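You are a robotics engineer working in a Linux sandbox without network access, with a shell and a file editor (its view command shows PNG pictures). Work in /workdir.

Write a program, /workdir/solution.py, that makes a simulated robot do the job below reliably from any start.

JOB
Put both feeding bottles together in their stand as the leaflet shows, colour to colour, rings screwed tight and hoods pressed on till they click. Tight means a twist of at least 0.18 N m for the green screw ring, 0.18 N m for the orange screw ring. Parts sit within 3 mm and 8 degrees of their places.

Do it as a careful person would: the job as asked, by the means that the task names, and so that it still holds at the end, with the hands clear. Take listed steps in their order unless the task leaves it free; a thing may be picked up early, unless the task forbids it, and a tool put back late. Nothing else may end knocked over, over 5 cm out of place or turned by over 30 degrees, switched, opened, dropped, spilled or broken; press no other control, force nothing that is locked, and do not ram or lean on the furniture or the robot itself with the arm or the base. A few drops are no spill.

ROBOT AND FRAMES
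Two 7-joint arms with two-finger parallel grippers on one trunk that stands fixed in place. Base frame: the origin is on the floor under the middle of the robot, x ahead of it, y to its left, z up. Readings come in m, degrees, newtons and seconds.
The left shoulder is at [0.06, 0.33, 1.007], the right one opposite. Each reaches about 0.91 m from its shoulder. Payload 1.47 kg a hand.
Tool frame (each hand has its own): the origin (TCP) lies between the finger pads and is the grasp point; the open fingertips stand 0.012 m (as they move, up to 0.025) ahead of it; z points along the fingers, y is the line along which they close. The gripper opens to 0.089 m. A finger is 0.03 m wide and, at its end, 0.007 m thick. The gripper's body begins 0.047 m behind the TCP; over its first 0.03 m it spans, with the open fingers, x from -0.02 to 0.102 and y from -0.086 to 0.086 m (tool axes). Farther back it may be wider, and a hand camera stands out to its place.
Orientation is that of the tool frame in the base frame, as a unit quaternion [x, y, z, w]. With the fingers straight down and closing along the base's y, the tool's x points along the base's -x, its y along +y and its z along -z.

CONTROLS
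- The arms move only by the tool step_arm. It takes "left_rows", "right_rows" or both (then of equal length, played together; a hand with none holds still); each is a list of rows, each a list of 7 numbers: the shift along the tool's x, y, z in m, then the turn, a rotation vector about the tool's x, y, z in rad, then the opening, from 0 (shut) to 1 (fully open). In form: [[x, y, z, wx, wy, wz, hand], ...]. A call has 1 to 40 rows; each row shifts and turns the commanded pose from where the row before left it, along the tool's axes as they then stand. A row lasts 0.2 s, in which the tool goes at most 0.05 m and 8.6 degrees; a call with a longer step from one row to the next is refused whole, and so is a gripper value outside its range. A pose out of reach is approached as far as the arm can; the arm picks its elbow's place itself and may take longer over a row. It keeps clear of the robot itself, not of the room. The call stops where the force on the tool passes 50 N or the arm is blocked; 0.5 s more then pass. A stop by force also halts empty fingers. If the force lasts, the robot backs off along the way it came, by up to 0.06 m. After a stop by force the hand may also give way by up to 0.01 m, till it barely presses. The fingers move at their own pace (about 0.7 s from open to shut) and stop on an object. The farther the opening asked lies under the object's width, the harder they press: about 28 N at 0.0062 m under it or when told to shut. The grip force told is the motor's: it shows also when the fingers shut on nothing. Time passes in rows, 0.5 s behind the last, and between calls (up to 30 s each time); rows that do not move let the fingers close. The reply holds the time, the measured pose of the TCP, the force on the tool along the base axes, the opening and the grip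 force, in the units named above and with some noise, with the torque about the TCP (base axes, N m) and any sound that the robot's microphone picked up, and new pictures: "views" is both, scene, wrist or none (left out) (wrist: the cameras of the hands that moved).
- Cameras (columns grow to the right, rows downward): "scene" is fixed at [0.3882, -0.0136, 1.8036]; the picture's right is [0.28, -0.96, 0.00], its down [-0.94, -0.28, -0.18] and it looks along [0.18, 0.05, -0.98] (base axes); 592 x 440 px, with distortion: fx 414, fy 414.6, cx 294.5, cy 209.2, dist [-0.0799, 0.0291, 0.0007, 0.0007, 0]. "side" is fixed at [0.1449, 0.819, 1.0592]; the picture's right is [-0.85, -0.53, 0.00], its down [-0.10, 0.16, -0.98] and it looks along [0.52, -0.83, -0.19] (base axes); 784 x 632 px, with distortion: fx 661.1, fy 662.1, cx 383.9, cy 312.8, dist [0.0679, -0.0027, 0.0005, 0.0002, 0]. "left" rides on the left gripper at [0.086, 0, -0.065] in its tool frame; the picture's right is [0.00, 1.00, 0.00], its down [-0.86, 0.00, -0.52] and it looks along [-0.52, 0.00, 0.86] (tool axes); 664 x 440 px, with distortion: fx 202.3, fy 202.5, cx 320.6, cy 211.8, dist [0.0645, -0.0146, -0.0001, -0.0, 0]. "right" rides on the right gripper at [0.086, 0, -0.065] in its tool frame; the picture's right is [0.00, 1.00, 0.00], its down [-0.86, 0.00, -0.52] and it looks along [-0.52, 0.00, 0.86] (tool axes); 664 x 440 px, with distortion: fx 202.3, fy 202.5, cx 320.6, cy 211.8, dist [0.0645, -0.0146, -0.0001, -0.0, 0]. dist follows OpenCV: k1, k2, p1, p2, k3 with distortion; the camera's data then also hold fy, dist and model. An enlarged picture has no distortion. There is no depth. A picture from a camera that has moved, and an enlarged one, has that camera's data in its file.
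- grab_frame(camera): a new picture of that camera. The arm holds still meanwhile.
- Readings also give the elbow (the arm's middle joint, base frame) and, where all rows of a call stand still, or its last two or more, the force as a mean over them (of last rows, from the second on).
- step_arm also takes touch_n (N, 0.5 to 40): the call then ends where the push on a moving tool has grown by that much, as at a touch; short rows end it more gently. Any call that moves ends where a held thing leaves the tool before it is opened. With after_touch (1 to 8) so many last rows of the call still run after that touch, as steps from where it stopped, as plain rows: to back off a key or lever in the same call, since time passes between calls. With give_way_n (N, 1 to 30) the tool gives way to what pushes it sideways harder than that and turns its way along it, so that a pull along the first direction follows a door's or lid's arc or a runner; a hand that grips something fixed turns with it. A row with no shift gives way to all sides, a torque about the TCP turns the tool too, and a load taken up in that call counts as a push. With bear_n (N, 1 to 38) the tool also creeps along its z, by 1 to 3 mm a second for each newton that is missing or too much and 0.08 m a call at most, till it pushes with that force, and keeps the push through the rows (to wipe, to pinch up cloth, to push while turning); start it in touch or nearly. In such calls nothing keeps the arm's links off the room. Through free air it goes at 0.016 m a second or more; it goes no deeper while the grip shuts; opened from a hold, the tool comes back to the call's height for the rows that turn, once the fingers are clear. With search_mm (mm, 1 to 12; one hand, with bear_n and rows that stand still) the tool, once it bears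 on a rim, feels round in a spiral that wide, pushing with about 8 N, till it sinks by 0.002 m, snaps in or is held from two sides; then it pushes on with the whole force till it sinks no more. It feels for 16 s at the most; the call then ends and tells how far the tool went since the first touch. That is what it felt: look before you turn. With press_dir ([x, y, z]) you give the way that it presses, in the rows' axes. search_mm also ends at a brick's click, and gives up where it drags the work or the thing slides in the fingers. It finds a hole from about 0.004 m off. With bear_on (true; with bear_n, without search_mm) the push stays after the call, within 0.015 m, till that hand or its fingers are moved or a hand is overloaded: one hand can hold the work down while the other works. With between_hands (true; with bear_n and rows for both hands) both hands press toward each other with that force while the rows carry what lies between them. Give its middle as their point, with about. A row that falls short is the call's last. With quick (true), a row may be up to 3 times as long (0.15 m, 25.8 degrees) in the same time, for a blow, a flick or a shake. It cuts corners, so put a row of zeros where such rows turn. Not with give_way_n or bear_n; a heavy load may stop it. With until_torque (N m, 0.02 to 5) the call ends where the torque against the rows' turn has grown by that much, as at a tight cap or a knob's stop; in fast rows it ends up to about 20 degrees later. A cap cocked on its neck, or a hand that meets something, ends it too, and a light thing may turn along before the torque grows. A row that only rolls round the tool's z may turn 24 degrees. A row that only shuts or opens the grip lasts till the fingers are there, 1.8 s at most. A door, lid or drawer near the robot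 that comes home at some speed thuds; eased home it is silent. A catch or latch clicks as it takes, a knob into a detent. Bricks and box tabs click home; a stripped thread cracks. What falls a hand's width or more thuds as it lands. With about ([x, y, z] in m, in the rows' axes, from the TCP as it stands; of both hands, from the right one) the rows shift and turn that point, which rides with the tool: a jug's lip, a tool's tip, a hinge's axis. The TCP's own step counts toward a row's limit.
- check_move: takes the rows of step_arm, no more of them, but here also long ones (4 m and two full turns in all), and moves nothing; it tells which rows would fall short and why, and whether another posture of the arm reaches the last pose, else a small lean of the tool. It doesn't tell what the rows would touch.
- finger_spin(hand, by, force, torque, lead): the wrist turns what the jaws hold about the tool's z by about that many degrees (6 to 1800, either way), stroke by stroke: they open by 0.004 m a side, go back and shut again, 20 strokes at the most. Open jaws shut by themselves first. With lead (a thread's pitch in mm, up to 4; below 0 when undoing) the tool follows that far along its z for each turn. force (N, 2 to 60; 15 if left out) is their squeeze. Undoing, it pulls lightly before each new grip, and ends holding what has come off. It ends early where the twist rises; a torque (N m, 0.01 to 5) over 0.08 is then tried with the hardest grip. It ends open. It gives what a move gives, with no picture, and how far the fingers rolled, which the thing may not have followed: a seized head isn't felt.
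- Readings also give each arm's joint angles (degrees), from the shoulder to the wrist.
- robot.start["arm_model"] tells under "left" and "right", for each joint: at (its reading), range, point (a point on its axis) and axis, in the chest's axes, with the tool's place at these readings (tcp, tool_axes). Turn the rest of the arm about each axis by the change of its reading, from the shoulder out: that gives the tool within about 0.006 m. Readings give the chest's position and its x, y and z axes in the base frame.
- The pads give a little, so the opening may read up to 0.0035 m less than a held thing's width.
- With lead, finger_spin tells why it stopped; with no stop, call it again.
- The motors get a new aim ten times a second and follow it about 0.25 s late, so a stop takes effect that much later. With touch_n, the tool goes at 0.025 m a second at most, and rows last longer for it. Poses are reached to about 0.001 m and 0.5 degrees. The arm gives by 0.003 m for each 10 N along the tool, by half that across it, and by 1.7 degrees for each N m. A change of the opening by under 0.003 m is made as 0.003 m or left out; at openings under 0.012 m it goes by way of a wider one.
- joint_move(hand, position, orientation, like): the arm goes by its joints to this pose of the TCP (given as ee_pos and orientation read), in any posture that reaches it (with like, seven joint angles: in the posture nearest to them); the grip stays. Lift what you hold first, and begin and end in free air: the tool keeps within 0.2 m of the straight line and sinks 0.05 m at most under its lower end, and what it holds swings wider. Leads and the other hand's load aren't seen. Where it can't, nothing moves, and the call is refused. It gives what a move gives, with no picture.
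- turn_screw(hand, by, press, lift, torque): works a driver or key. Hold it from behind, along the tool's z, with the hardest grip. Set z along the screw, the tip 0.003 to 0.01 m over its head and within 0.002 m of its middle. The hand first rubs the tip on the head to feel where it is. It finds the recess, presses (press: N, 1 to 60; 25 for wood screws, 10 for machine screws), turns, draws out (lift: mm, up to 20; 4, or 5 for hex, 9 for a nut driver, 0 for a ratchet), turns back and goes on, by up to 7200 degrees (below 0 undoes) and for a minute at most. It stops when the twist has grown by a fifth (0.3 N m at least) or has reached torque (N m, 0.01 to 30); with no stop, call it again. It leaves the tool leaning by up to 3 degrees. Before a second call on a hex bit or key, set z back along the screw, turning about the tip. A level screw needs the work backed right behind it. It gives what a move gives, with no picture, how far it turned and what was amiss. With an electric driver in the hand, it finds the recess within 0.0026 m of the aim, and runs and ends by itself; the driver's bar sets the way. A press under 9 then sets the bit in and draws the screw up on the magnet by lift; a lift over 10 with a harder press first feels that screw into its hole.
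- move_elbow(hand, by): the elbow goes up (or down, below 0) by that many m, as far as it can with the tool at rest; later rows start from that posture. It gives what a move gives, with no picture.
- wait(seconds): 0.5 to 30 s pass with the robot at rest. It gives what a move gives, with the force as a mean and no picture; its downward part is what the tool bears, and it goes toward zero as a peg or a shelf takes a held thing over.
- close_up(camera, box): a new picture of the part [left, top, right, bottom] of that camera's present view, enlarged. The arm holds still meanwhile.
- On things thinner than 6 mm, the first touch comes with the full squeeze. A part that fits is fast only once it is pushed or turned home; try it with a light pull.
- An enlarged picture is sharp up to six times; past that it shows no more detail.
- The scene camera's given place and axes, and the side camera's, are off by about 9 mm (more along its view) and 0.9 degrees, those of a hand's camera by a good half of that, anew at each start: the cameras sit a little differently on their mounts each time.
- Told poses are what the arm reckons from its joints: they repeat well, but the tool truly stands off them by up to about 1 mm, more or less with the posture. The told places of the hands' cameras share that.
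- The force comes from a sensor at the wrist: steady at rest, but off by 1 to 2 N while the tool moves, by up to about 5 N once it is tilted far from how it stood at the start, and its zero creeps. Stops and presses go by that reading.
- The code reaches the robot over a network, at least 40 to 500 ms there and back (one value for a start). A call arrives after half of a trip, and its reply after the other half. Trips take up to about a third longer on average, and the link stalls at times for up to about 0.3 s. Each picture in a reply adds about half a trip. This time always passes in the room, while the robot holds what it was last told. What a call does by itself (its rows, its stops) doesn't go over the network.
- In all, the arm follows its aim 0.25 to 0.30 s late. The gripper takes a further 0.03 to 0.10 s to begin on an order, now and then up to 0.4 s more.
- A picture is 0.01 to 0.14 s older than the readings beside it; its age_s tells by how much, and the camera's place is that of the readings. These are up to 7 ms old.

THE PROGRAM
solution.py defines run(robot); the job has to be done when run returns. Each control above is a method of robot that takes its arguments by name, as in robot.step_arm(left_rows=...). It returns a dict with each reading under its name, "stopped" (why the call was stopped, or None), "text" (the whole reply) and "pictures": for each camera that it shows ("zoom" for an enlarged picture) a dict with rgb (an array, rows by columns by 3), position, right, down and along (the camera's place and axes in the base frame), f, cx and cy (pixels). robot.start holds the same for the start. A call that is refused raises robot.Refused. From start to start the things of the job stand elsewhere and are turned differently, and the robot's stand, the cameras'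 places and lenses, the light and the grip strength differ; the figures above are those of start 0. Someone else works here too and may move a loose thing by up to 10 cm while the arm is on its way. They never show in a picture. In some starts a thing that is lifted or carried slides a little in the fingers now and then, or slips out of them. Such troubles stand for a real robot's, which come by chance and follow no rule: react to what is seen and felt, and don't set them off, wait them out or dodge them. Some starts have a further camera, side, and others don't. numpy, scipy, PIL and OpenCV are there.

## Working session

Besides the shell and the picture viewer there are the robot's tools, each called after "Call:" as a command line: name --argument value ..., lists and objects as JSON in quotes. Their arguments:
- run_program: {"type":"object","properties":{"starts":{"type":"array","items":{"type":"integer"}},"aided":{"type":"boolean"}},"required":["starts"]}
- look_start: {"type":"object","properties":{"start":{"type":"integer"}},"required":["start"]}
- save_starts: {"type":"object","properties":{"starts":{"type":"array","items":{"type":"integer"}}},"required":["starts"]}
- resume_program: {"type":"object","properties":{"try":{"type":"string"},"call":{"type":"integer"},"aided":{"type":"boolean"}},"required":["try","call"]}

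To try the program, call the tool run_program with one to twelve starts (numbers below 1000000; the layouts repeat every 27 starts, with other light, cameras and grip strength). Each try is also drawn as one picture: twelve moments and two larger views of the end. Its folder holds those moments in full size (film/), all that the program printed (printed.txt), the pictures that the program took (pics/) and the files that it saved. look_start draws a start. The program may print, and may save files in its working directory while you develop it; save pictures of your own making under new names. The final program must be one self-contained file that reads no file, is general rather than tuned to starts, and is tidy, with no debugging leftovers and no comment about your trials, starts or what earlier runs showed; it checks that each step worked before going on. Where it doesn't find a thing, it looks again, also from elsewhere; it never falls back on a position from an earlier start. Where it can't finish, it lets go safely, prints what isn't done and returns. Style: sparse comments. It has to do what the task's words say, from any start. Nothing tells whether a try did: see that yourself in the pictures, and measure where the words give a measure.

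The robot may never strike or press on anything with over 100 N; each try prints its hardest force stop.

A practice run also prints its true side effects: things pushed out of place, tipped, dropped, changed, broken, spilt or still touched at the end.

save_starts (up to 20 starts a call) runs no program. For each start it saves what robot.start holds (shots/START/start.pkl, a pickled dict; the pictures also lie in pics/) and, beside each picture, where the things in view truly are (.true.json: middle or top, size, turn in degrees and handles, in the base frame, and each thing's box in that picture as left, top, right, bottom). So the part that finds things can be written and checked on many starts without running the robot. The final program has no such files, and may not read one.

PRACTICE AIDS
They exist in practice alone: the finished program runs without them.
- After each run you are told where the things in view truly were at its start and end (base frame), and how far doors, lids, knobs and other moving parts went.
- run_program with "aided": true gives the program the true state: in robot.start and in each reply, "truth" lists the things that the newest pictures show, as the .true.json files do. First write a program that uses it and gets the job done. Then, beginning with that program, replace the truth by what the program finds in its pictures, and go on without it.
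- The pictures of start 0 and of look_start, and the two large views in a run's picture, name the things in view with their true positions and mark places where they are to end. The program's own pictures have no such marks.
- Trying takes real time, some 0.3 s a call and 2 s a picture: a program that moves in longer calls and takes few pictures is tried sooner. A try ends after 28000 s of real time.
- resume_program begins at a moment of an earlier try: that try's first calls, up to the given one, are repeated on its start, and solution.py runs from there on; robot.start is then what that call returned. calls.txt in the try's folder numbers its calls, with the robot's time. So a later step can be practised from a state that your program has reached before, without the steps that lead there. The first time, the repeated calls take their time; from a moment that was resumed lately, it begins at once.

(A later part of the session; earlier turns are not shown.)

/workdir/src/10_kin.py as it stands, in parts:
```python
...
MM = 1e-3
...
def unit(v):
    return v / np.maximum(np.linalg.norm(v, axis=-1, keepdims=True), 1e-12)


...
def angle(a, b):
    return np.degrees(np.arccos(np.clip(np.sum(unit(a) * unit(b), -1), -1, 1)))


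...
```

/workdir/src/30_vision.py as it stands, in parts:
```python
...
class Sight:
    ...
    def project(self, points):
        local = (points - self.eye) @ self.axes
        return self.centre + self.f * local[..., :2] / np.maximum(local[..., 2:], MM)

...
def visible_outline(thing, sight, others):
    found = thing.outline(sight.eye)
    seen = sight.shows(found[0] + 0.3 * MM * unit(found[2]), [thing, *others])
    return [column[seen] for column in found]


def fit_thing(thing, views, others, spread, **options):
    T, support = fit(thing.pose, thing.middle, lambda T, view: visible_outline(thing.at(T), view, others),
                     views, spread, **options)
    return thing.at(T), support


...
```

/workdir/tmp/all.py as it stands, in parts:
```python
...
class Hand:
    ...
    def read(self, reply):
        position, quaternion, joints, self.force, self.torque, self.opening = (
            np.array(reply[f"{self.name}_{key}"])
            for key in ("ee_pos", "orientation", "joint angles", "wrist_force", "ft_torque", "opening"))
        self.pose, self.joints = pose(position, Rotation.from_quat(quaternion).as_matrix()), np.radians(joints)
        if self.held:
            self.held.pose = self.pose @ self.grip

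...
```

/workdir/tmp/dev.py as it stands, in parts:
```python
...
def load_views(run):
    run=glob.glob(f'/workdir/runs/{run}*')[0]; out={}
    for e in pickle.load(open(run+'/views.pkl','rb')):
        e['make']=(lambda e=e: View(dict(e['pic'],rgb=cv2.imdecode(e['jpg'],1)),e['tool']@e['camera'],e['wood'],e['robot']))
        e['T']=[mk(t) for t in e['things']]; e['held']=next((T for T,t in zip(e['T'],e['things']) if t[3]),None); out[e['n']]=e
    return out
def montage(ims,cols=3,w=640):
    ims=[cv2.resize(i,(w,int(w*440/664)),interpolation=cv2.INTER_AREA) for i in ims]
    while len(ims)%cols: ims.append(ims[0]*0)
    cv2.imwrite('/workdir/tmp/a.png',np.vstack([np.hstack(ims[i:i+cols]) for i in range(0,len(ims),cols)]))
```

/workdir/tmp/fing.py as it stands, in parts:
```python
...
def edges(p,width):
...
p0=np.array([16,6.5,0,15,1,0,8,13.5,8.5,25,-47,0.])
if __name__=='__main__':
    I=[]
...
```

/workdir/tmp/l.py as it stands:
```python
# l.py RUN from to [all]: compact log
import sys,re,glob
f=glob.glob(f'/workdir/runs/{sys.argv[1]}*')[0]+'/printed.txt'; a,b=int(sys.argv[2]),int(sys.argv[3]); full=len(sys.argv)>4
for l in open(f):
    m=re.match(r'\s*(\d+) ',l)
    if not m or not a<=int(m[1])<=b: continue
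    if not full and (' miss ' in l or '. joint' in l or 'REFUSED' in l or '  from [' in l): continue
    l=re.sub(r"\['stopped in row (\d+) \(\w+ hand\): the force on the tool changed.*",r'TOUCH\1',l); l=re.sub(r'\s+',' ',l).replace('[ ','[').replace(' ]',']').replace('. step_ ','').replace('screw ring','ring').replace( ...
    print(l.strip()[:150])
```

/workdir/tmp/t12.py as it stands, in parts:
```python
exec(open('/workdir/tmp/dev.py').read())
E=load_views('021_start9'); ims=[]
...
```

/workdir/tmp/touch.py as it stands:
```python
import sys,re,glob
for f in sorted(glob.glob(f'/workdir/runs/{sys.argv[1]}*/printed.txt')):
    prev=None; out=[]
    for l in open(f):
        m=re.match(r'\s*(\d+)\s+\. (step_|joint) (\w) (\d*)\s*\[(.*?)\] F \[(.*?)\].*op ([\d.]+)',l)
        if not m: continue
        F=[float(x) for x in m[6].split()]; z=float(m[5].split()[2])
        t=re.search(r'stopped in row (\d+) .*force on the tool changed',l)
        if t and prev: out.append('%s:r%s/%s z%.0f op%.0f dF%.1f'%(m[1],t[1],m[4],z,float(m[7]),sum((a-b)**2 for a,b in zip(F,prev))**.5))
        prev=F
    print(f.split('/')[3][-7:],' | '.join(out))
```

```bash
cd /workdir; python tmp/l.py 024_start90 172 188 all | cut -c1-140; echo; python tmp/l.py 024_start85 288 335 all | grep -v miss | cut -c1-140
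```

```text
173 fit teat sup 0.94 n 90 mv [-0.9 0.5 0.] 0.0 err [0.2 0.6 0.] tilt 0.0/0
174 l 17 [427.4 -5.5 818.] F [0. -0.1 0.2] Tz 0.00 op 41.1 0.0
174 miss [0.2 -0.1 0.2] 0.33
175 fit teat sup 0.91 n 80 mv [0.3 -0.4 0.] 0.0 err [0.5 0.2 0.] tilt 0.0/0
176 l 1 [427.4 -5.4 817.7] F [0.1 0. 0.2] Tz 0.00 op 41.1 0.0
177 l 17 [427.6 -5.7 768.8] F [0.4 0.1 0.5] Tz 0.00 op 41.1 0.1
177 miss [0.1 0.1 -0.3] 0.21
178 l 2 [427.6 -5.7 769.1] F [0.3 0. 1.] Tz 0.00 op 28.6 2.3
179 l 10 [427.3 -5.6 814.] F [0.1 0. 0.] Tz -0.01 op 28.6 2.1
179 miss [-0.2 0.2 -0.] 0.40
180 l 4 [427.7 -5.9 870.1] F [0.1 0.3 0.2] Tz 0.00 op 28.6 1.9
180 miss [0.2 -0.1 1.1] 0.23
181 fit teat sup 0.83 n 46 mv [-0.1 0.1 -0.1] 0.1 err [-0.4 0.5 -0.2] tilt 0.1/0
181 fit teat sup 0.83 n 45 mv [-0.8 0.8 -1.4] 1.4 err [-1.1 1.3 -1.4] tilt 1.6/0
181 > seat left green stack
182 . joint l [597.9 52.9 980.3] F [0.2 -0.4 0.1] Tz -0.01 op 28.6 2.9 dq 0
184 fit teat sup 0.80 n 46 mv [0. 0.1 -0.1] 0.0 err [-0.4 0.4 -0.5] tilt 0.0/0
184 fit teat sup 0.78 n 45 mv [-0.9 0.6 -1.3] 1.2 err [-1.2 0.9 -1.8] tilt 1.2/0
184 fit green stack sup 0.69 n 249 mv [-0.3 0.2 0.] 0.0 err [0.7 0.1 0.] tilt 0.0/0
184 fit green stack sup 0.69 n 249 mv [-0.3 -0.2 0.] 0.0 err [0.7 0.1 0.] tilt 0.0/0
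185 l 1 [597.9 53. 980.4] F [0.1 -0.2 0.3] Tz 0.00 op 28.6 2.6
186 l 2 [597.5 52.9 923.9] F [0.2 0. -0.1] Tz 0.00 op 27.9 2.1
187 !! TROUBLE the teat has slipped out
187 > recover
188 l 5 [597. 53.3 965.2] F [0.1 0.2 0.] Tz 0.00 op 28.6 2.5
188 miss [-0.6 -0.1 0.4] 0.12
188 > survey

288 l 3 [633.7 94. 979.7] F [0. -0.3 0.2] Tz -0.01 op 43.2 0.1
288 > inspect left teat green stack
289 fit teat sup 0.92 n 83 mv [0.8 -1.1 1.6] 1.0 err [0.8 -0. 1.6] tilt 1.0/0
289 > add teat orange stack
289 > pick left tilt 0 cost 1 w31 q[20, 10, 0, 117, 0, 54, 49] teat
290 l 2 [633.7 94. 979.8] F [0. -0.3 0.1] Tz -0.01 op 40.4 0.0
291 . joint l [597.1 109.2 1020.1] F [-0.4 0.3 0.3] Tz 0.00 op 40.4 0.0 dq 0
292 . joint l [530. 164.6 899.6] F [-0.5 -0.3 0.2] Tz -0.01 op 40.4 0.0 dq 1
294 fit teat sup 0.98 n 89 mv [1.2 -0.7 0.] 0.0 err [-0.1 -0.6 0.] tilt 0.0/0
295 l 17 [530.9 164.7 817.7] F [-0.3 -0.4 0.2] Tz -0.01 op 40.4 0.0
296 fit teat sup 0.93 n 83 mv [0.8 0.8 0.] 0.0 err [0.6 0.2 0.] tilt 0.0/0
297 l 1 [531.7 164.6 818.] F [-0.1 -0.3 0.3] Tz -0.01 op 40.4 0.0
298 l 17 [531.5 165.6 769.] F [-0.4 -0.4 0.2] Tz -0.01 op 40.4 0.0
299 l 2 [531.5 165.7 769.7] F [-0.4 -0.1 0.9] Tz -0.01 op 28.4 2.4
300 l 10 [532. 165.6 814.7] F [-0.3 -0.4 -0.1] Tz -0.01 op 28.0 2.0
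301 l 4 [531.6 165.2 869.6] F [-0.1 -0.6 -0.2] Tz -0.01 op 28.0 2.0
302 !! TROUBLE the teat has slipped out
302 > recover
303 l 10 [531.6 165.3 964.6] F [-0.2 -0.4 0.] Tz -0.01 op 28.0 1.9
303 > survey
304 . joint l [690.8 107.5 1082.2] F [0.2 0. -0.8] Tz 0.01 op 28.0 2.6 dq 1
307 . joint l [690.1 329.5 1100.4] F [-0.8 0.6 -0.8] Tz -0.04 op 28.0 2.7 dq 0
310 . joint l [640. 363.6 1070.1] F [-0.4 -0.2 -0.4] Tz 0.00 op 28.0 2.4 dq 1
313 . joint l [640. 81.2 1069.8] F [-0.4 -0.6 -0.3] Tz 0.01 op 28.0 2.1 dq 1
316 . joint l [442.7 130.3 1070.8] F [-0.2 -0.3 -0.4] Tz 0.01 op 28.0 1.3 dq 2
319 . joint l [480.8 353.6 1078.4] F [-0.8 3.1 0.9] Tz -0.03 op 28.0 1.9 dq 10 ['stopped (left hand): the held thing left the tool; the comm
319 !! TROUBLE stopped (left hand): the held thing left the tool; the commanded pose is now the measured one
319 > recover
319 > survey
320 . joint l [640.4 98. 1086.6] F [-0.1 -0.1 -0.4] Tz 0.00 op 28.0 1.8 dq 1
323 . joint l [639.6 401.5 1084.8] F [-0.8 -0.2 -0.4] Tz 0.02 op 28.0 1.8 dq 11
326 . joint l [640.3 394.6 1090.4] F [-0.6 -0.6 0.] Tz 0.01 op 28.0 1.5 dq 0
329 . joint l [640.4 150.9 1070.7] F [-0.2 -0.1 0.] Tz 0.00 op 28.0 1.8 dq 1
332 . joint l [420.1 71.1 1060.4] F [-0.6 -0.2 -0.3] Tz 0.02 op 28.0 2.0 dq 0
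335 . joint l [469.8 329.4 1079.9] F [-0.1 -0.3 -0.4] Tz 0.00 op 28.0 1.6 dq 0
```

```bash
cd /workdir; python tmp/touch.py 024 | sed 's/ dF[0-9.]*//g' | cut -c1-600; grep -E "fit (green|orange) stack" runs/024_start78/printed.txt | awk '{print $1,$3,$6,$8}' | uniq | head -40 | tr '\n' '|'; for r in 79 80 81 82 84 85 90; do echo; echo -n "$r: "; grep -E "fit (green|orange) stack" runs/024_start$r/printed.txt | awk '{print $1,$6}' | tac | awk '!s[$1]++' | tac | awk '{printf "%s ",$2}'; done
```

```text
start78 165:r28/31 z829 op53 | 196:r24/28 z832 op54 | 221:r24/28 z828 op54 | 252:r32/37 z903 op20 | 254:r10/10 z903 op20 | 344:r33/37 z893 op20 | 373:r33/37 z895 op20 | 401:r23/25 z904 op32 | 426:r13/25 z909 op29 | 428:r5/16 z906 op29 | 430:r12/14 z900 op31 | 456:r21/35 z899 op55 | 458:r12/18 z894 op55 | 460:r6/12 z894 op55 | 462:r7/12 z893 op55 | 473:r28/35 z895 op55 | 475:r6/13 z894 op55 | 477:r11/12 z889 op55 | 613:r29/35 z887 op54 | 900:r30/32 z901 op55 | 913:r22/22 z949 op13 | 946:r22/22 z950 op13 | 979:r21/22 z950 op13 | 1012:r22/22 z950 op13 | 1085:r22/22 z949 op13 | 1120:r22/22 z950 op
start79 73:r24/28 z828 op54 | 99:r24/28 z829 op54 | 129:r35/37 z887 op21 | 153:r26/31 z776 op8 | 179:r32/37 z901 op20 | 204:r13/25 z910 op31 | 206:r16/18 z900 op31 | 231:r13/25 z910 op31 | 233:r16/17 z900 op31 | 260:r32/35 z889 op55
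start80 118:r6/28 z850 op53 | 120:r2/24 z851 op53 | 122:r2/25 z851 op53 | 124:r21/25 z832 op53 | 191:r23/28 z829 op54 | 261:r34/37 z889 op21 | 327:r31/37 z904 op20 | 395:r12/25 z910 op31 | 397:r15/17 z900 op31
start81 113:r25/28 z832 op52 | 182:r25/28 z832 op54 | 255:r33/37 z904 op21 | 319:r31/31 z777 op8 | 346:r31/37 z904 op21 | 348:r6/13 z904 op21 | 350:r4/13 z907 op21 | 434:r32/37 z888 op20 | 462:r12/25 z912 op31 | 464:r15/17 z903 op31 | 551:r23/25 z903 op31 | 579:r32/35 z889 op55 | 606:r21/35 z899 op55 | 608:r11/19 z894 op55 | 610:r10/13 z890 op55 | 833:r29/32 z902 op56 | 846:r21/22 z950 op13 | 887:r29/32 z900 op56 | 902:r22/22 z950 op13
start82 74:r25/28 z832 op54 | 101:r23/28 z832 op54 | 130:r33/37 z892 op20
start84 132:r23/28 z828 op54 | 159:r24/28 z832 op54 | 190:r32/37 z894 op21 | 213:r31/31 z782 op41 | 239:r33/37 z902 op21 | 241:r8/8 z904 op21 | 256:r28/37 z914 op21 | 258:r6/14 z914 op21 | 260:r6/15 z914 op21 | 262:r6/14 z914 op21
start85 76:r23/28 z832 op53 | 103:r23/28 z832 op54 | 127:r31/31 z775 op8 | 203:r31/37 z903 op21 | 228:r24/31 z780 op8 | 256:r32/37 z902 op21 | 282:r12/25 z910 op28 | 284:r14/18 z900 op31 | 380:r32/35 z890 op54 | 406:r32/35 z890 op55 | 632:r28/32 z897 op55 | 645:r21/22 z947 op13 | 691:r28/32 z898 op55 | 704:r20/22 z947 op13
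start90 74:r25/28 z828 op54 | 100:r25/28 z828 op54 | 131:r31/37 z894 op20 | 162:r33/37 z902 op21 | 249:r23/25 z900 op31
69 green 0.97 172|72 green 0.63 51|72 green 0.73 31|115 green 0.86 174|118 green 0.43 57|191 green 0.93 132|194 green 0.90 106|216 orange 0.90 117|219 orange 0.92 106|247 green 0.83 199|250 green 0.83 200|339 green 0.91 149|342 green 0.95 61|368 orange 0.93 157|371 orange 0.97 60|396 green 0.62 248|399 green 0.63 197|421 orange 0.66 245|421 orange 0.65 245|424 orange 0.67 203|451 green 0.56 241|454 green 0.56 235|454 green 0.56 234|468 green 0.47 229|471 green 0.49 224|471 green 0.50 224|499 orange 0.43 250|541 orange 0.40 244|541 orange 0.41 244|608 orange 0.47 270|611 orange 0.52 255|625 green 0.90 197|632 green 0.81 289|699 green 0.91 196|706 green 0.84 303|768 green 0.83 191|775 green 0.76 285|804 orange 0.88 195|811 orange 0.85 280|895 green 0.73 226|
79: 0.84 0.91 0.85 0.84 0.87 0.69 0.77 0.74 0.64 0.65 0.65 0.65 0.60 0.64 
80: 0.92 0.93 0.89 0.77 0.81 0.71 0.73 
81: 0.98 0.73 0.95 0.96 0.75 0.78 0.78 0.79 0.62 0.75 0.97 0.70 0.67 0.65 0.70 0.58 0.58 0.54 0.56 0.85 0.78 0.90 0.82 0.54 0.51 0.85 0.67 0.74 0.67 
82: 0.94 0.81 1.00 0.77 0.86 0.83 
84: 0.85 0.89 0.99 0.80 0.78 0.78 0.73 0.72 0.86 0.85 
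85: 0.92 0.77 0.99 0.75 0.66 0.64 0.76 0.78 0.73 0.73 0.52 0.58 0.60 0.57 0.86 0.81 0.65 0.55 0.80 0.75 0.75 0.64 0.73 0.65 
90: 0.75 0.89 0.93 0.90 0.83 0.76 0.76 0.77 0.69 0.70 0.73 
```

```bash
cd /workdir; python tmp/l.py 024_start78 678 692 all | cut -c1-150 | grep -v miss | head -12; python tmp/l.py 024_start78 895 940 | cut -c1-120; python tmp/l.py 024_start81 900 925 | grep -v fit | cut -c1-100 | tail -14
```

```text
678 l 2 [764. 156.7 883.9] F [0. 0.4 -0.1] Tz 0.02 op 64.9 0.2
679 l 5 [763.9 156.4 884.4] F [-0.3 0.3 0.5] Tz 0.02 op 64.9 0.0
680 l 2 [763.9 156.1 884.2] F [0.3 0.6 0.8] Tz 0.00 op 54.8 23.1
681 l 3 [764. 156.4 884.1] F [0.1 0.1 1.8] Tz 0.08 op 54.8 23.0
682 l 1 [764.1 156.5 884.] F [0.3 -0.2 2.6] Tz 0.06 op 54.8 23.0
683 REFUSED step_arm step_arm was refused: row 1 steps farther than a row can; nothing moved
683 !! TROUBLE step_arm was refused: row 1 steps farther than a row can; nothing moved
683 > recover
684 l 2 [764.2 156.8 883.] F [-0.1 0.3 0.3] Tz 0.02 op 65.1 0.0
685 l 9 [764.2 156.6 964.2] F [0.2 0.1 0.] Tz 0.02 op 64.9 0.0
686 r 2 [762.1 147.6 803.9] F [-0.2 0.2 0.6] Tz -0.05 op 62.8 0.1
687 r 19 [757.8 150.1 972.6] F [-7.1 1.6 -13.1] Tz -0.12 op 64.0 3.5
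895 fit green hood sup 0.89 n 91 mv [0.1 0. -0.2] 0.2 err [0.3 -1.2 -0.4] tilt 0.1/0
895 fit green stack sup 0.73 n 226 mv [0.2 -0.1 0.] 0.0 err [-0.4 -1. 0.] tilt 0.0/0
896 l 1 [765.1 156.3 980.4] F [-0.1 0.7 0.1] Tz -0.01 op 55.2 16.7 ['stops so far: 1']
897 l 1 [765. 156.1 954.8] F [0.1 0.2 0.] Tz 0.01 op 55.2 17.1 ['stops so far: 1']
898 fit green hood sup 0.97 n 92 mv [0. -0. -0.1] 0.1 err [0.1 -1. 0.1] tilt 0.2/0
898 fit green stack sup 0.78 n 195 mv [-0.1 0.2 0.] 0.0 err [-0.5 -0.8 0.] tilt 0.0/0
899 l 1 [765.1 156.2 950.9] F [0.4 0.5 0.5] Tz 0.01 op 55.2 16.8 ['stops so far: 1']
900 l 32 [765.1 156.5 900.8] F [0.1 0.7 1.1] Tz 0.00 op 55.2 17.0 ['stops so far: 1', 'stopped in row 30 (left hand): th
901 fit green hood sup 0.91 n 91 mv [0. -0. 0.] 0.0 err [0.5 -0.7 0.4] tilt 0.3/1
902 l 2 [765.1 156.5 900.8] F [0.2 0.5 0.3] Tz 0.01 op 67.6 0.1 ['stops so far: 1']
903 l 4 [765.1 156.7 945.7] F [0. 0.4 0.2] Tz 0.02 op 67.6 0.0 ['stops so far: 1']
904 l 3 [764.9 156.5 980.1] F [0.2 0.2 0.3] Tz 0.01 op 67.6 0.0 ['stops so far: 1']
904 > inspect left green hood green stack
905 fit green hood sup 0.81 n 97 mv [0.7 -0.6 -0.2] 2.1 err [0.4 -1.1 -0.2] tilt 2.1/0
905 > press green stack
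905 > reach left tilt 15 cost 3 w13 q[14, 47, 0, 48, 0, 70, -1] green stack
906 l 2 [765. 156.3 980.8] F [0.1 0.3 0.4] Tz 0.02 op 23.1 0.1 ['stops so far: 1']
909 fit green stack sup 0.73 n 262 mv [0.5 -0.1 -0.] 0.0 err [-0. -0.9 0.] tilt 0.0/0
910 l 1 [773.1 154.1 998.6] F [0. 0.2 0.3] Tz 0.02 op 23.1 0.0 ['stops so far: 1']
911 l 7 [773.3 153.9 963.6] F [-0.1 0.5 0.2] Tz 0.03 op 23.1 0.2 ['stops so far: 1']
912 l 2 [773.2 153.9 964.3] F [0.1 0.3 0.4] Tz 0.02 op 13.2 0.0 ['stops so far: 1']
913 l 22 [773.5 154.1 949.1] F [0. 0.6 1.1] Tz 0.01 op 13.2 0.0 ['stops so far: 1', 'stopped in row 22 (left hand): the 
914 l 1 [773.5 154.2 949.1] F [-0.1 0.8 1.9] Tz 0.01 op 13.2 0.0 ['stops so far: 1']
915 l 1 [773.6 154.2 949.] F [0. 0.3 3.3] Tz 0.02 op 13.2 0.0 ['stops so far: 1']
916 l 1 [773.7 154.1 949.] F [-0.1 0.5 4.4] Tz 0.02 op 13.2 0.2 ['stops so far: 1']
917 l 1 [774. 154. 949.] F [0. 0.5 5.] Tz 0.02 op 13.2 0.2 ['stops so far: 1']
918 l 1 [773.8 154.1 949.] F [0. 0.2 6.1] Tz 0.03 op 13.2 0.1 ['stops so far: 1']
919 l 1 [773.5 153.9 948.9] F [0.3 0.5 7.4] Tz 0.02 op 13.2 0.1 ['stops so far: 1']
920 l 1 [773.8 154.2 948.9] F [-0.4 0. 8.3] Tz 0.04 op 13.2 0.1 ['stops so far: 1']
921 l 1 [773.7 153.9 948.9] F [-0.2 0.5 9.2] Tz 0.02 op 13.2 0.1 ['stops so far: 1']
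922 l 1 [773.4 154.2 948.9] F [0. 0.4 9.9] Tz 0.02 op 13.2 0.1 ['stops so far: 1']
923 l 1 [774.4 153.8 949.] F [-0.7 0.8 10.5] Tz 0.01 op 13.2 0.1 ['stops so far: 1']
924 l 1 [774.3 154. 948.9] F [-0.4 0.4 11.7] Tz 0.02 op 13.2 0.1 ['stops so far: 1']
925 l 1 [774.2 154.1 948.9] F [-0.3 0.4 12.6] Tz 0.02 op 13.2 0.2 ['stops so far: 1']
926 l 1 [774.4 154.1 948.9] F [-0.4 0.5 13.4] Tz 0.01 op 13.2 0.0 ['stops so far: 1']
927 l 1 [774.6 154.1 948.9] F [-0.3 0.4 14.4] Tz 0.02 op 13.2 0.0 ['stops so far: 1']
928 l 1 [774.3 154.1 948.9] F [-0.2 0.6 15.1] Tz 0.02 op 13.2 0.1 ['stops so far: 1']
929 l 1 [774.9 154. 948.8] F [-0.6 0.6 16.1] Tz 0.01 op 13.2 0.1 ['stops so far: 1']
930 l 1 [774.8 153.9 948.8] F [-0.6 1. 17.1] Tz 0.01 op 13.2 0.1 ['stops so far: 1']
931 l 1 [774.9 153.7 948.8] F [-0.6 0.8 17.9] Tz 0.02 op 13.2 0.1 ['stops so far: 1']
932 l 1 [775.1 153.8 948.8] F [-1. 1.1 18.7] Tz 0.02 op 13.2 0.1 ['stops so far: 1']
933 l 1 [775.3 153.6 948.8] F [-1.2 1.1 19.7] Tz 0.01 op 13.2 0.0 ['stops so far: 1']
934 l 1 [775.2 153.7 948.7] F [-1.1 1. 21.5] Tz 0.02 op 13.2 0.1 ['stops so far: 1']
935 l 1 [775.4 153.9 948.7] F [-1.8 0.7 22.4] Tz 0.02 op 13.2 0.0 ['stops so far: 1']
936 l 1 [775.4 153.6 948.7] F [-1.6 0.9 23.4] Tz 0.03 op 13.2 0.5 ['stops so far: 1']
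937 l 1 [775.3 153.6 948.7] F [-1.5 1.1 23.3] Tz 0.02 op 13.2 0.1 ['stops so far: 1']
938 l 13 [775.2 153.5 988.1] F [0.1 0.7 -0.1] Tz -0.01 op 13.2 0.1 ['stops so far: 1']
938 !! TROUBLE the green hood did not click
938 > recover
938 > press green stack
938 > reach left tilt 30 cost 6 w13 q[7, 34, 3, 75, 20, 48, -46] green stack
939 l 2 [775.3 153.8 989.] F [0. 0.4 -0.1] Tz 0.00 op 23.1 0.1 ['stops so far: 1']
912 r 1 [706.6 3.3 949.5] F [-1. -0.5 9.8] Tz 0.00 op 13.1 0.0
913 r 1 [706.8 3.4 949.5] F [-1.2 -0.6 10.8] Tz -0.01 op 13.1 0.1
914 r 1 [707. 3. 949.4] F [-1.6 -0.2 11.7] Tz -0.01 op 13.1 0.0
915 r 1 [707.1 3.5 949.4] F [-1.6 -0.3 12.4] Tz -0.02 op 13.1 0.1
916 r 1 [706.8 3.1 949.3] F [-1.2 0.1 13.7] Tz -0.02 op 13.1 0.1
917 r 1 [707.4 3.7 949.3] F [-1.6 -0.6 14.5] Tz -0.01 op 13.1 0.1
918 r 1 [707.3 3.4 949.2] F [-1.3 -0.1 15.4] Tz -0.01 op 13.1 0.1
919 r 1 [707.5 3.8 948.9] F [-1.2 -0.2 16.1] Tz -0.02 op 13.1 0.1
920 r 1 [707.9 3.8 948.8] F [-1.3 0. 17.3] Tz -0.01 op 13.1 0.0
921 r 1 [707.5 3.7 948.8] F [-0.9 -0.1 18.1] Tz -0.01 op 13.1 0.0
922 r 1 [707.9 3.5 948.5] F [-2.3 -0.7 18.9] Tz 0.00 op 13.1 0.0 ['heard: snap']
923 r 12 [707.7 3.6 988.] F [-0.6 0.4 -0.7] Tz -0.02 op 13.1 0.1
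923 > recover
923 > recover
```

```bash
cd /workdir; python tmp/l.py 024_start84 228 264 | grep -v "stack sup" | sed -E 's/ Tz [-0-9.]+//; s/ F \[[^]]*\]//' | cut -c1-100; echo; python tmp/l.py 024_start81 343 353 | grep -v "stack sup" | sed -E 's/ Tz [-0-9.]+//' | cut -c1-100
```

```text
228 fit vent sup 0.60 n 87 mv [-0.3 0.3 -0.1] 0.3 err [-0.2 0.8 2.3] tilt 72.1/74
228 fit vent sup 0.69 n 102 mv [-0.4 -0.6 -1.] 1.2 err [-0.3 -0.1 1.4] tilt 73.1/74
228 fit vent sup 0.68 n 101 mv [-2.5 0.1 5.8] 3.2 err [-0.2 -0.1 0.6] tilt 72.7/74
228 > seat left orange stack
234 fit vent sup 0.60 n 101 mv [0.1 -0.1 0.] 0.1 err [-0.1 0.1 1.1] tilt 0.2/1
234 fit vent sup 0.61 n 101 mv [0.5 0.3 -0.5] 0.0 err [0.3 0.5 0.6] tilt 0.2/1
234 fit vent sup 0.52 n 102 mv [-0.5 -0.6 0.7] 1.6 err [7.8 7.9 -8.9] tilt 2.4/1
235 l 1 [691. 52.4 980.8] op 20.7 28.0
236 l 1 [691.2 52.3 973.1] op 20.7 27.8
237 fit vent sup 0.62 n 101 mv [0. 0. -0.] 0.0 err [-0.6 0.2 0.9] tilt 0.2/1
237 fit vent sup 0.62 n 101 mv [0.3 0.3 -0.4] 0.1 err [-0.3 0.5 0.6] tilt 0.2/1
237 fit vent sup 0.55 n 104 mv [0.7 0.9 2.5] 9.1 err [7.9 8.5 -10.] tilt 2.9/1
238 l 1 [691.2 51.9 969.4] op 20.7 27.9
239 l 37 [692. 51.5 902.4] op 20.7 28.6 TOUCH33
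240 fit vent sup 0.26 n 39 mv [-0. 0. -0.] 0.0 err [-0.4 -0.1 1.2] tilt 0.3/1
240 fit vent sup 0.69 n 50 mv [1.1 0.8 -0.1] 1.4 err [0.7 0.7 1.1] tilt 1.4/1
240 fit vent sup 0.88 n 25 mv [-0.3 -0.2 -2.4] 3.6 err [5.5 5.8 -12.8] tilt 15.7/1
241 l 8 [675.8 35.5 903.6] op 20.7 27.4 TOUCH8
242 fit vent sup 0.65 n 18 mv [0. 0. 0.1] 0.0 err [7.6 8.2 -10.6] tilt 2.4/11
242 fit vent sup 0.56 n 17 mv [-0. -0. 0.2] 0.1 err [7.6 8.2 -10.5] tilt 2.5/11
242 fit vent sup 0.49 n 43 mv [-2.8 -1.8 -0.3] 11.5 err [9. 10.9 -1.1] tilt 18.2/11
243 l 4 [673.9 33.5 903.6] op 20.7 28.2
244 fit vent sup 0.66 n 28 mv [0. 0.1 0.1] 0.2 err [8.9 9. -9.3] tilt 0.5/13
244 fit vent sup 0.54 n 28 mv [-0.1 -0.1 0.1] 0.8 err [8.8 8.8 -9.3] tilt 1.0/13
244 fit vent sup 0.24 n 35 mv [-1.5 -0.8 2.7] 2.4 err [16.2 16.9 4.] tilt 38.3/13
245 l 2 [673.5 33.6 903.6] op 20.7 28.0
246 fit vent sup 0.63 n 21 mv [0. -0. -0.] 0.0 err [8.8 9.5 -9.3] tilt 0.4/13
246 fit vent sup 0.50 n 21 mv [-0. -0. -0.1] 0.1 err [8.8 9.5 -9.4] tilt 0.3/13
246 fit vent sup 0.35 n 25 mv [-2.1 -1.3 2.9] 0.4 err [16.1 17.7 1.8] tilt 32.5/13
246 !! TROUBLE the vent did not go down onto its seat
246 > recover
247 l 16 [691.7 52.3 972.7] op 20.7 27.8
248 l 8 [691.7 52.8 1048.] op 20.7 28.0
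248 > add vent tube orange stack
248 > seat left orange stack
251 fit vent sup 0.50 n 107 mv [0.1 -0.2 0.1] 0.0 err [10.3 6.2 -9.5] tilt 0.2/13
251 fit vent sup 0.58 n 106 mv [1.3 0.4 3.] 9.5 err [11.4 6.7 -6.5] tilt 9.5/13
251 fit vent sup 0.64 n 86 mv [-1.5 -1.1 1.6] 3.0 err [8. 5. 0.5] tilt 23.0/13
252 l 1 [668. 34. 989.4] op 20.7 28.3
253 l 1 [668.5 33.2 980.5] op 20.7 27.2
254 fit vent sup 0.53 n 108 mv [0.1 -0.1 0.1] 0.1 err [11. 6.3 -9.8] tilt 0.2/13
254 fit vent sup 0.53 n 107 mv [1.2 0.5 3.1] 9.7 err [12.1 6.9 -6.8] tilt 9.7/13
254 fit vent sup 0.58 n 87 mv [-0.3 -0.3 1.] 2.8 err [12.2 7. -1.6] tilt 22.7/13
255 l 1 [668.4 33.2 976.2] op 20.7 28.8
256 l 37 [669. 33. 914.1] op 20.7 27.9 TOUCH28
257 fit vent sup 0.69 n 65 mv [0.1 -0.1 -0.] 0.1 err [11.4 6.6 -9.2] tilt 0.3/14
257 fit vent sup 0.56 n 65 mv [2.1 1.2 4.] 15.2 err [13.4 7.9 -5.2] tilt 15.5/14
257 fit vent sup 0.42 n 54 mv [-0.8 -0.4 4.1] 8.0 err [26.4 15.6 3.4] tilt 44.3/14
258 l 14 [668. 32.6 914.4] op 20.7 27.6 TOUCH6
259 fit vent sup 0.71 n 68 mv [0. -0. 0.] 0.0 err [10.7 6.6 -9.5] tilt 0.2/13
259 fit vent sup 0.50 n 56 mv [1.9 1. 3.4] 14.3 err [12.7 7.7 -6.2] tilt 14.0/13
260 l 15 [668.3 33.4 914.1] op 20.7 28.5 TOUCH6
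261 fit vent sup 0.71 n 66 mv [0. -0.1 -0.] 0.1 err [11.2 6.5 -9.3] tilt 0.1/13
261 fit vent sup 0.46 n 62 mv [1.8 1. 3.6] 14.4 err [12.9 7.6 -5.7] tilt 14.4/13
262 l 14 [667.8 33.8 914.1] op 20.7 28.3 TOUCH6
263 fit vent sup 0.68 n 66 mv [0. -0. -0.] 0.0 err [10.7 5.4 -9.4] tilt 0.3/14
263 fit vent sup 0.50 n 58 mv [2.1 1.2 3.1] 13.8 err [12.8 6.7 -6.3] tilt 14.0/14
263 fit vent sup 0.44 n 51 mv [-0.9 -0.5 4.3] 8.3 err [25.9 14.3 3.4] tilt 44.5/14
263 !! TROUBLE the vent did not go down onto its seat
263 > recover
264 l 14 [668.6 33.5 980.1] op 20.7 27.9

343 l 1 [696.5 -2.5 972.3] F [0.1 -0.3 -0.2] op 20.7 27.8
344 fit vent sup 0.68 n 100 mv [0.1 0. -0.] 0.1 err [-0.2 1.7 2.6] tilt 0.2/2
344 fit vent sup 0.70 n 102 mv [0.4 -1. -0.9] 0.5 err [0.1 0.7 1.7] tilt 0.4/2
344 fit vent sup 0.64 n 112 mv [-0.4 1. -0.1] 0.7 err [3.5 -13.1 -12.] tilt 4.6/2
345 l 1 [696.5 -2.1 967.4] F [0.4 0.1 -0.3] op 20.7 27.6
346 l 37 [697.2 -2.4 903.8] F [-0.2 -0.6 0.2] op 20.7 27.1 TOUCH31
347 fit vent sup 0.14 n 64 mv [0.3 -0.4 0.5] 1.0 err [0.4 1.4 3.7] tilt 0.9/2
347 fit vent sup 0.42 n 62 mv [0.3 -1.3 1.4] 1.0 err [0.4 0.5 4.6] tilt 1.2/2
347 fit vent sup 0.48 n 39 mv [0.2 -0.9 1.3] 2.4 err [8. -27. -11.2] tilt 6.6/2
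347 fit vent sup 0.23 n 29 mv [0.1 -0.5 0.8] 3.1 err [11.7 -41.5 13.8] tilt 85.1/2
348 l 13 [697.2 -2.3 904.3] F [-0.1 0.1 0.5] op 20.7 27.4 TOUCH6
349 fit vent sup 0.40 n 64 mv [0. -0. -0.] 0.1 err [-0.1 -0.4 4.] tilt 0.1/3
349 fit vent sup 0.36 n 53 mv [0.2 -0.8 1.5] 3.7 err [0.1 -1.2 5.5] tilt 3.5/3
349 fit vent sup 0.57 n 43 mv [0.3 -1.1 1.8] 1.8 err [7.7 -29.2 -11.2] tilt 10.1/3
350 l 13 [694.6 3.7 906.7] F [0.6 -0.7 -0.9] op 20.7 26.9 TOUCH4
351 fit vent sup 0.26 n 23 mv [0. 0. -0.] 0.0 err [7.1 -26.6 -12.6] tilt 6.2/5
351 fit vent sup 0.42 n 33 mv [-0.2 0.3 0.1] 14.2 err [6.9 -26.3 -12.5] tilt 20.4/5
351 fit vent sup 0.19 n 21 mv [-0.4 1.3 -2.5] 6.3 err [12.6 -46.9 -25.] tilt 23.9/5
351 fit vent sup 0.35 n 37 mv [-0.2 0.7 -1.] 4.5 err [11.7 -43.3 -16.8] tilt 46.7/5
352 l 11 [695.1 -0.7 908.3] F [0.8 -1.3 1.8] op 20.7 27.1 ['left hand out of reach, approached as fa
353 fit vent sup 0.41 n 32 mv [0.1 -0.1 0.1] 0.3 err [4.9 -20.1 -17.4] tilt 6.7/14
353 fit vent sup 0.28 n 33 mv [-0.2 0.4 -1.] 3.3 err [4.6 -19.5 -18.5] tilt 10.4/14
353 fit vent sup 0.72 n 25 mv [-0. -0.2 0.5] 2.1 err [9. -35.9 -23.] tilt 33.0/14
353 !! TROUBLE the vent did not go down onto its seat
353 > recover
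```

```bash
cd /workdir; cat > tmp/s.py <<'E'
# s.py RUN n:kind ... : fit a thing in a view and colour outline points by support
exec(open('/workdir/tmp/dev.py').read())
def supported(t,v,others,span=.6*MM):
    p,tg,sd,pa=visible_outline(t,v,others); n=unit(np.cross(tg,p-v.eye)); n*=np.where(np.sum(n*sd,1)<0,-1,1)[:,None]
    off,tr,px=v.edges(p,n,pa,span); ok=(np.abs(off)<3*(.4*px+.1*MM))
    return p,ok&(tr>.03),pa
if __name__=='__main__':
  ims=[]
  for a in sys.argv[1:]:
    run,n,kind=a.split(':'); E=load_views(run if '_' in run else '*_start'+run); e=E[min(E,key=lambda k:abs(k-int(n)))]; v=e['make']()
    t=e['held'] if kind=='held' else min((t for t in e['T'] if t.kind.startswith(kind)),key=lambda t:angle(t.middle-v.eye,v.axes[:,2])); o=[x for x in e['T'] if x is not t]
    t,s=fit_thing(t,[v],o,(1,1,1,1,1,1)); p,ok,pa=supported(t,v,o); im=cv2.imdecode(e['jpg'],1)[...,::-1].copy()
    for u,k in zip(np.rint(v.project(p)).astype(int),ok): cv2.circle(im,u.tolist(),2,(255,255,0) if k else (0,0,255),-1)
    cv2.putText(im,'%s %.2f'%(a,ok.mean()),(5,20),0,.7,(0,255,255),2); ims.append(im)
  montage(ims,3 if len(ims)!=4 else 2)
E
for r in 79 82 90; do grep -E "pick .*vent|fit blue" runs/024_start$r/printed.txt | awk '/pick/{printf "\n%s %s t%s: ", "'$r'",$4,$6; next} !s[$1]++{printf "%s:%s ",$1,$7}'; done
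```

```text
79 left t90: 110:0.71 112:0.78 118:0.56 124:0.77 127:0.88 130:0.72 134:0.76 
79 left t-75: 140:0.80 142:0.62 148:0.59 151:0.81 
79 right t-10: 162:0.69 164:0.63 170:0.49 174:0.60 177:0.77 180:0.62 184:0.96 
82 left t80: 112:0.76 114:0.86 120:0.91 125:0.94 128:1.00 131:1.00 135:0.90 
90 left t80: 112:0.75 114:0.84 120:0.79 126:0.69 129:1.00 132:1.00 136:0.88 
90 right t-20: 144:0.74 146:0.74 152:0.60 157:0.62 160:0.66 163:0.10 167:0.93 
```

```bash
cd /workdir; python tmp/s.py 90:157:held 90:163:held 79:170:held 79:118:held 79:258:stack 79:202:stack
```

```text
(no output)
```

View /workdir/tmp/a.png

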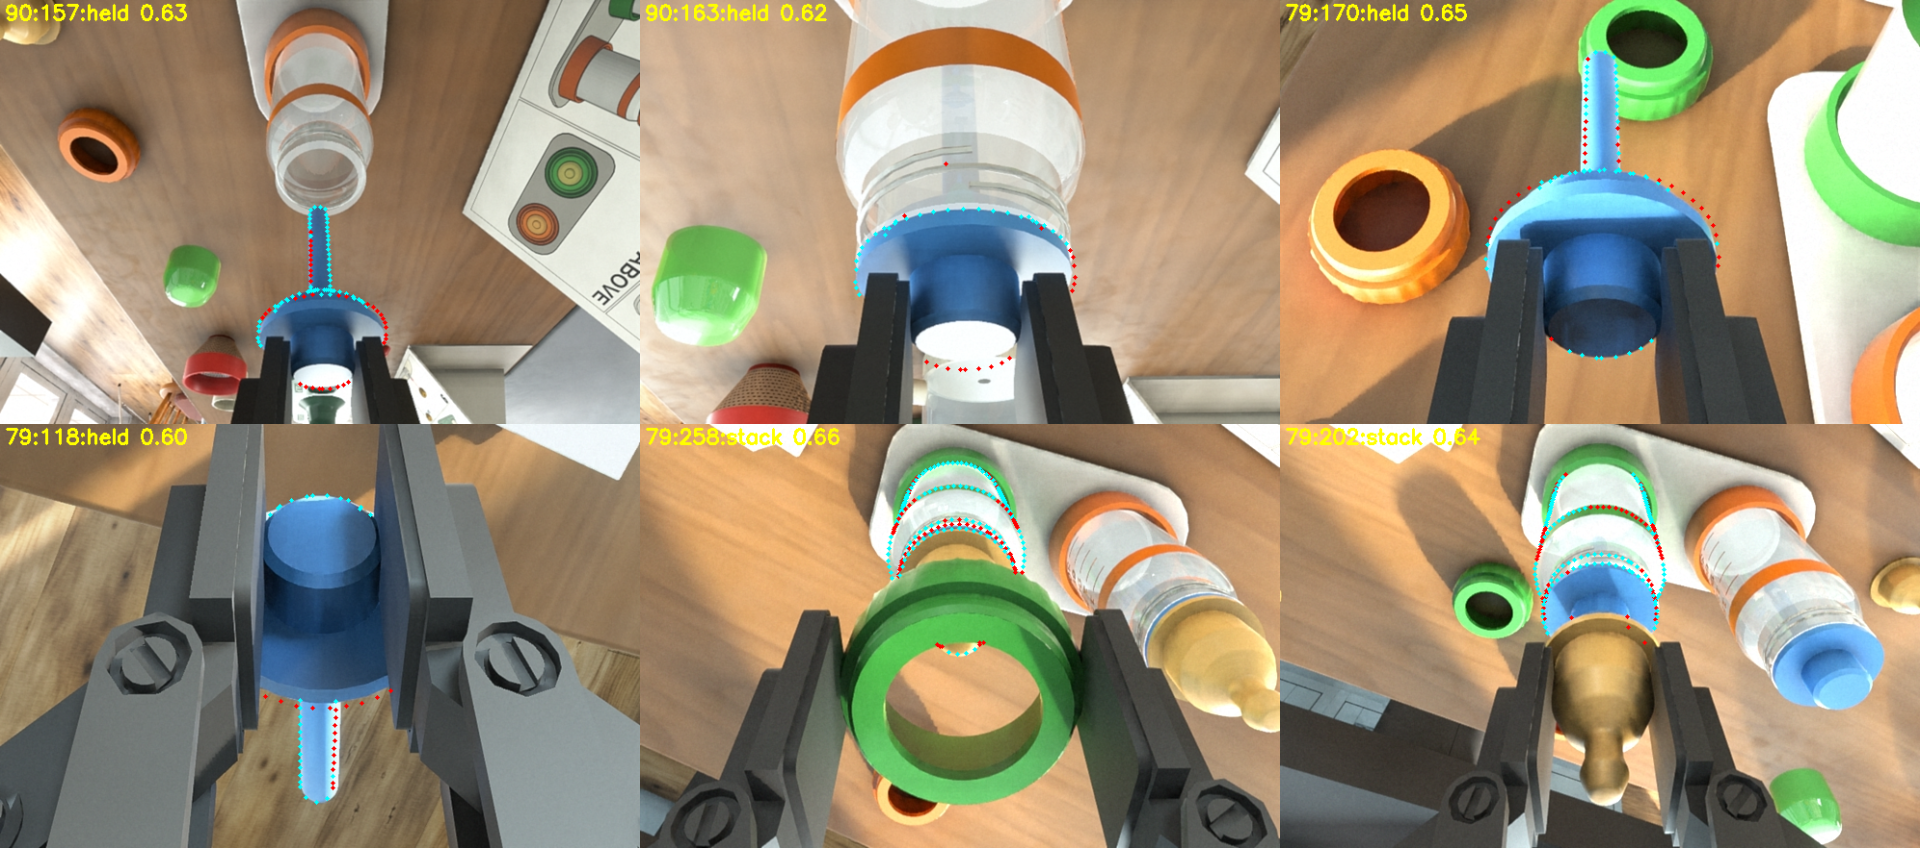

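```bash
cd /workdir; cat > tmp/t23.py <<'E'
exec(open('/workdir/tmp/dev.py').read())
E=load_views('024_start79'); e=E[258]
for t in e['truth']:
    if t['name'] in('teat','vent tube','green screw ring','green hood','green feeding bottle'): print({k:t[k] for k in t if k not in('box','handles')})
ims=[]
for run,n in (('024_start90',157),('024_start90',163),('024_start79',170),('024_start79',180)):
    e=load_views(run)[n]; v=e['make'](); t=e['held']; u=v.project(t.cloud); c=(u.min(0)+u.max(0))/2; h=np.ptp(u,axis=0).max()*.6
    M=np.array([[240/h,0,240-240/h*c[0]],[0,240/h,240-240/h*c[1]]]); ims.append(cv2.warpAffine(cv2.imdecode(e['jpg'],1)[...,::-1],M,(480,480),flags=cv2.INTER_CUBIC))
cv2.imwrite('tmp/a.png',np.hstack(ims))
E
python tmp/t23.py
```

```text
{'name': 'green feeding bottle', 'centre': [0.548, 0.003, 0.809], 'size': [0.054, 0.054, 0.118], 'yaw': 38.0, 'tilt': 0, 'foot_top_z': [0.75, 0.868]}
{'name': 'vent tube', 'centre': [0.57, -0.087, 0.845], 'size': [0.041, 0.041, 0.075], 'yaw': -49.0, 'tilt': 0, 'foot_top_z': [0.808, 0.883]}
{'name': 'teat', 'centre': [0.547, 0.003, 0.892], 'size': [0.04, 0.04, 0.042], 'yaw': 23.0, 'tilt': 0, 'foot_top_z': [0.871, 0.913]}
{'name': 'vent tube', 'centre': [0.548, 0.003, 0.845], 'size': [0.041, 0.041, 0.075], 'yaw': 138.0, 'tilt': 0, 'foot_top_z': [0.808, 0.883]}
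{'name': 'teat', 'centre': [0.57, -0.086, 0.892], 'size': [0.04, 0.04, 0.042], 'yaw': -6.0, 'tilt': 0, 'foot_top_z': [0.871, 0.913]}
{'name': 'green screw ring', 'centre': [0.548, 0.003, 0.935], 'size': [0.054, 0.054, 0.021], 'yaw': -121.0, 'tilt': 1, 'foot_top_z': [0.924, 0.946]}
{'name': 'green hood', 'centre': [0.384, -0.324, 0.765], 'size': [0.055, 0.055, 0.05], 'yaw': 10.0, 'tilt': 0, 'foot_top_z': [0.74, 0.79]}
```

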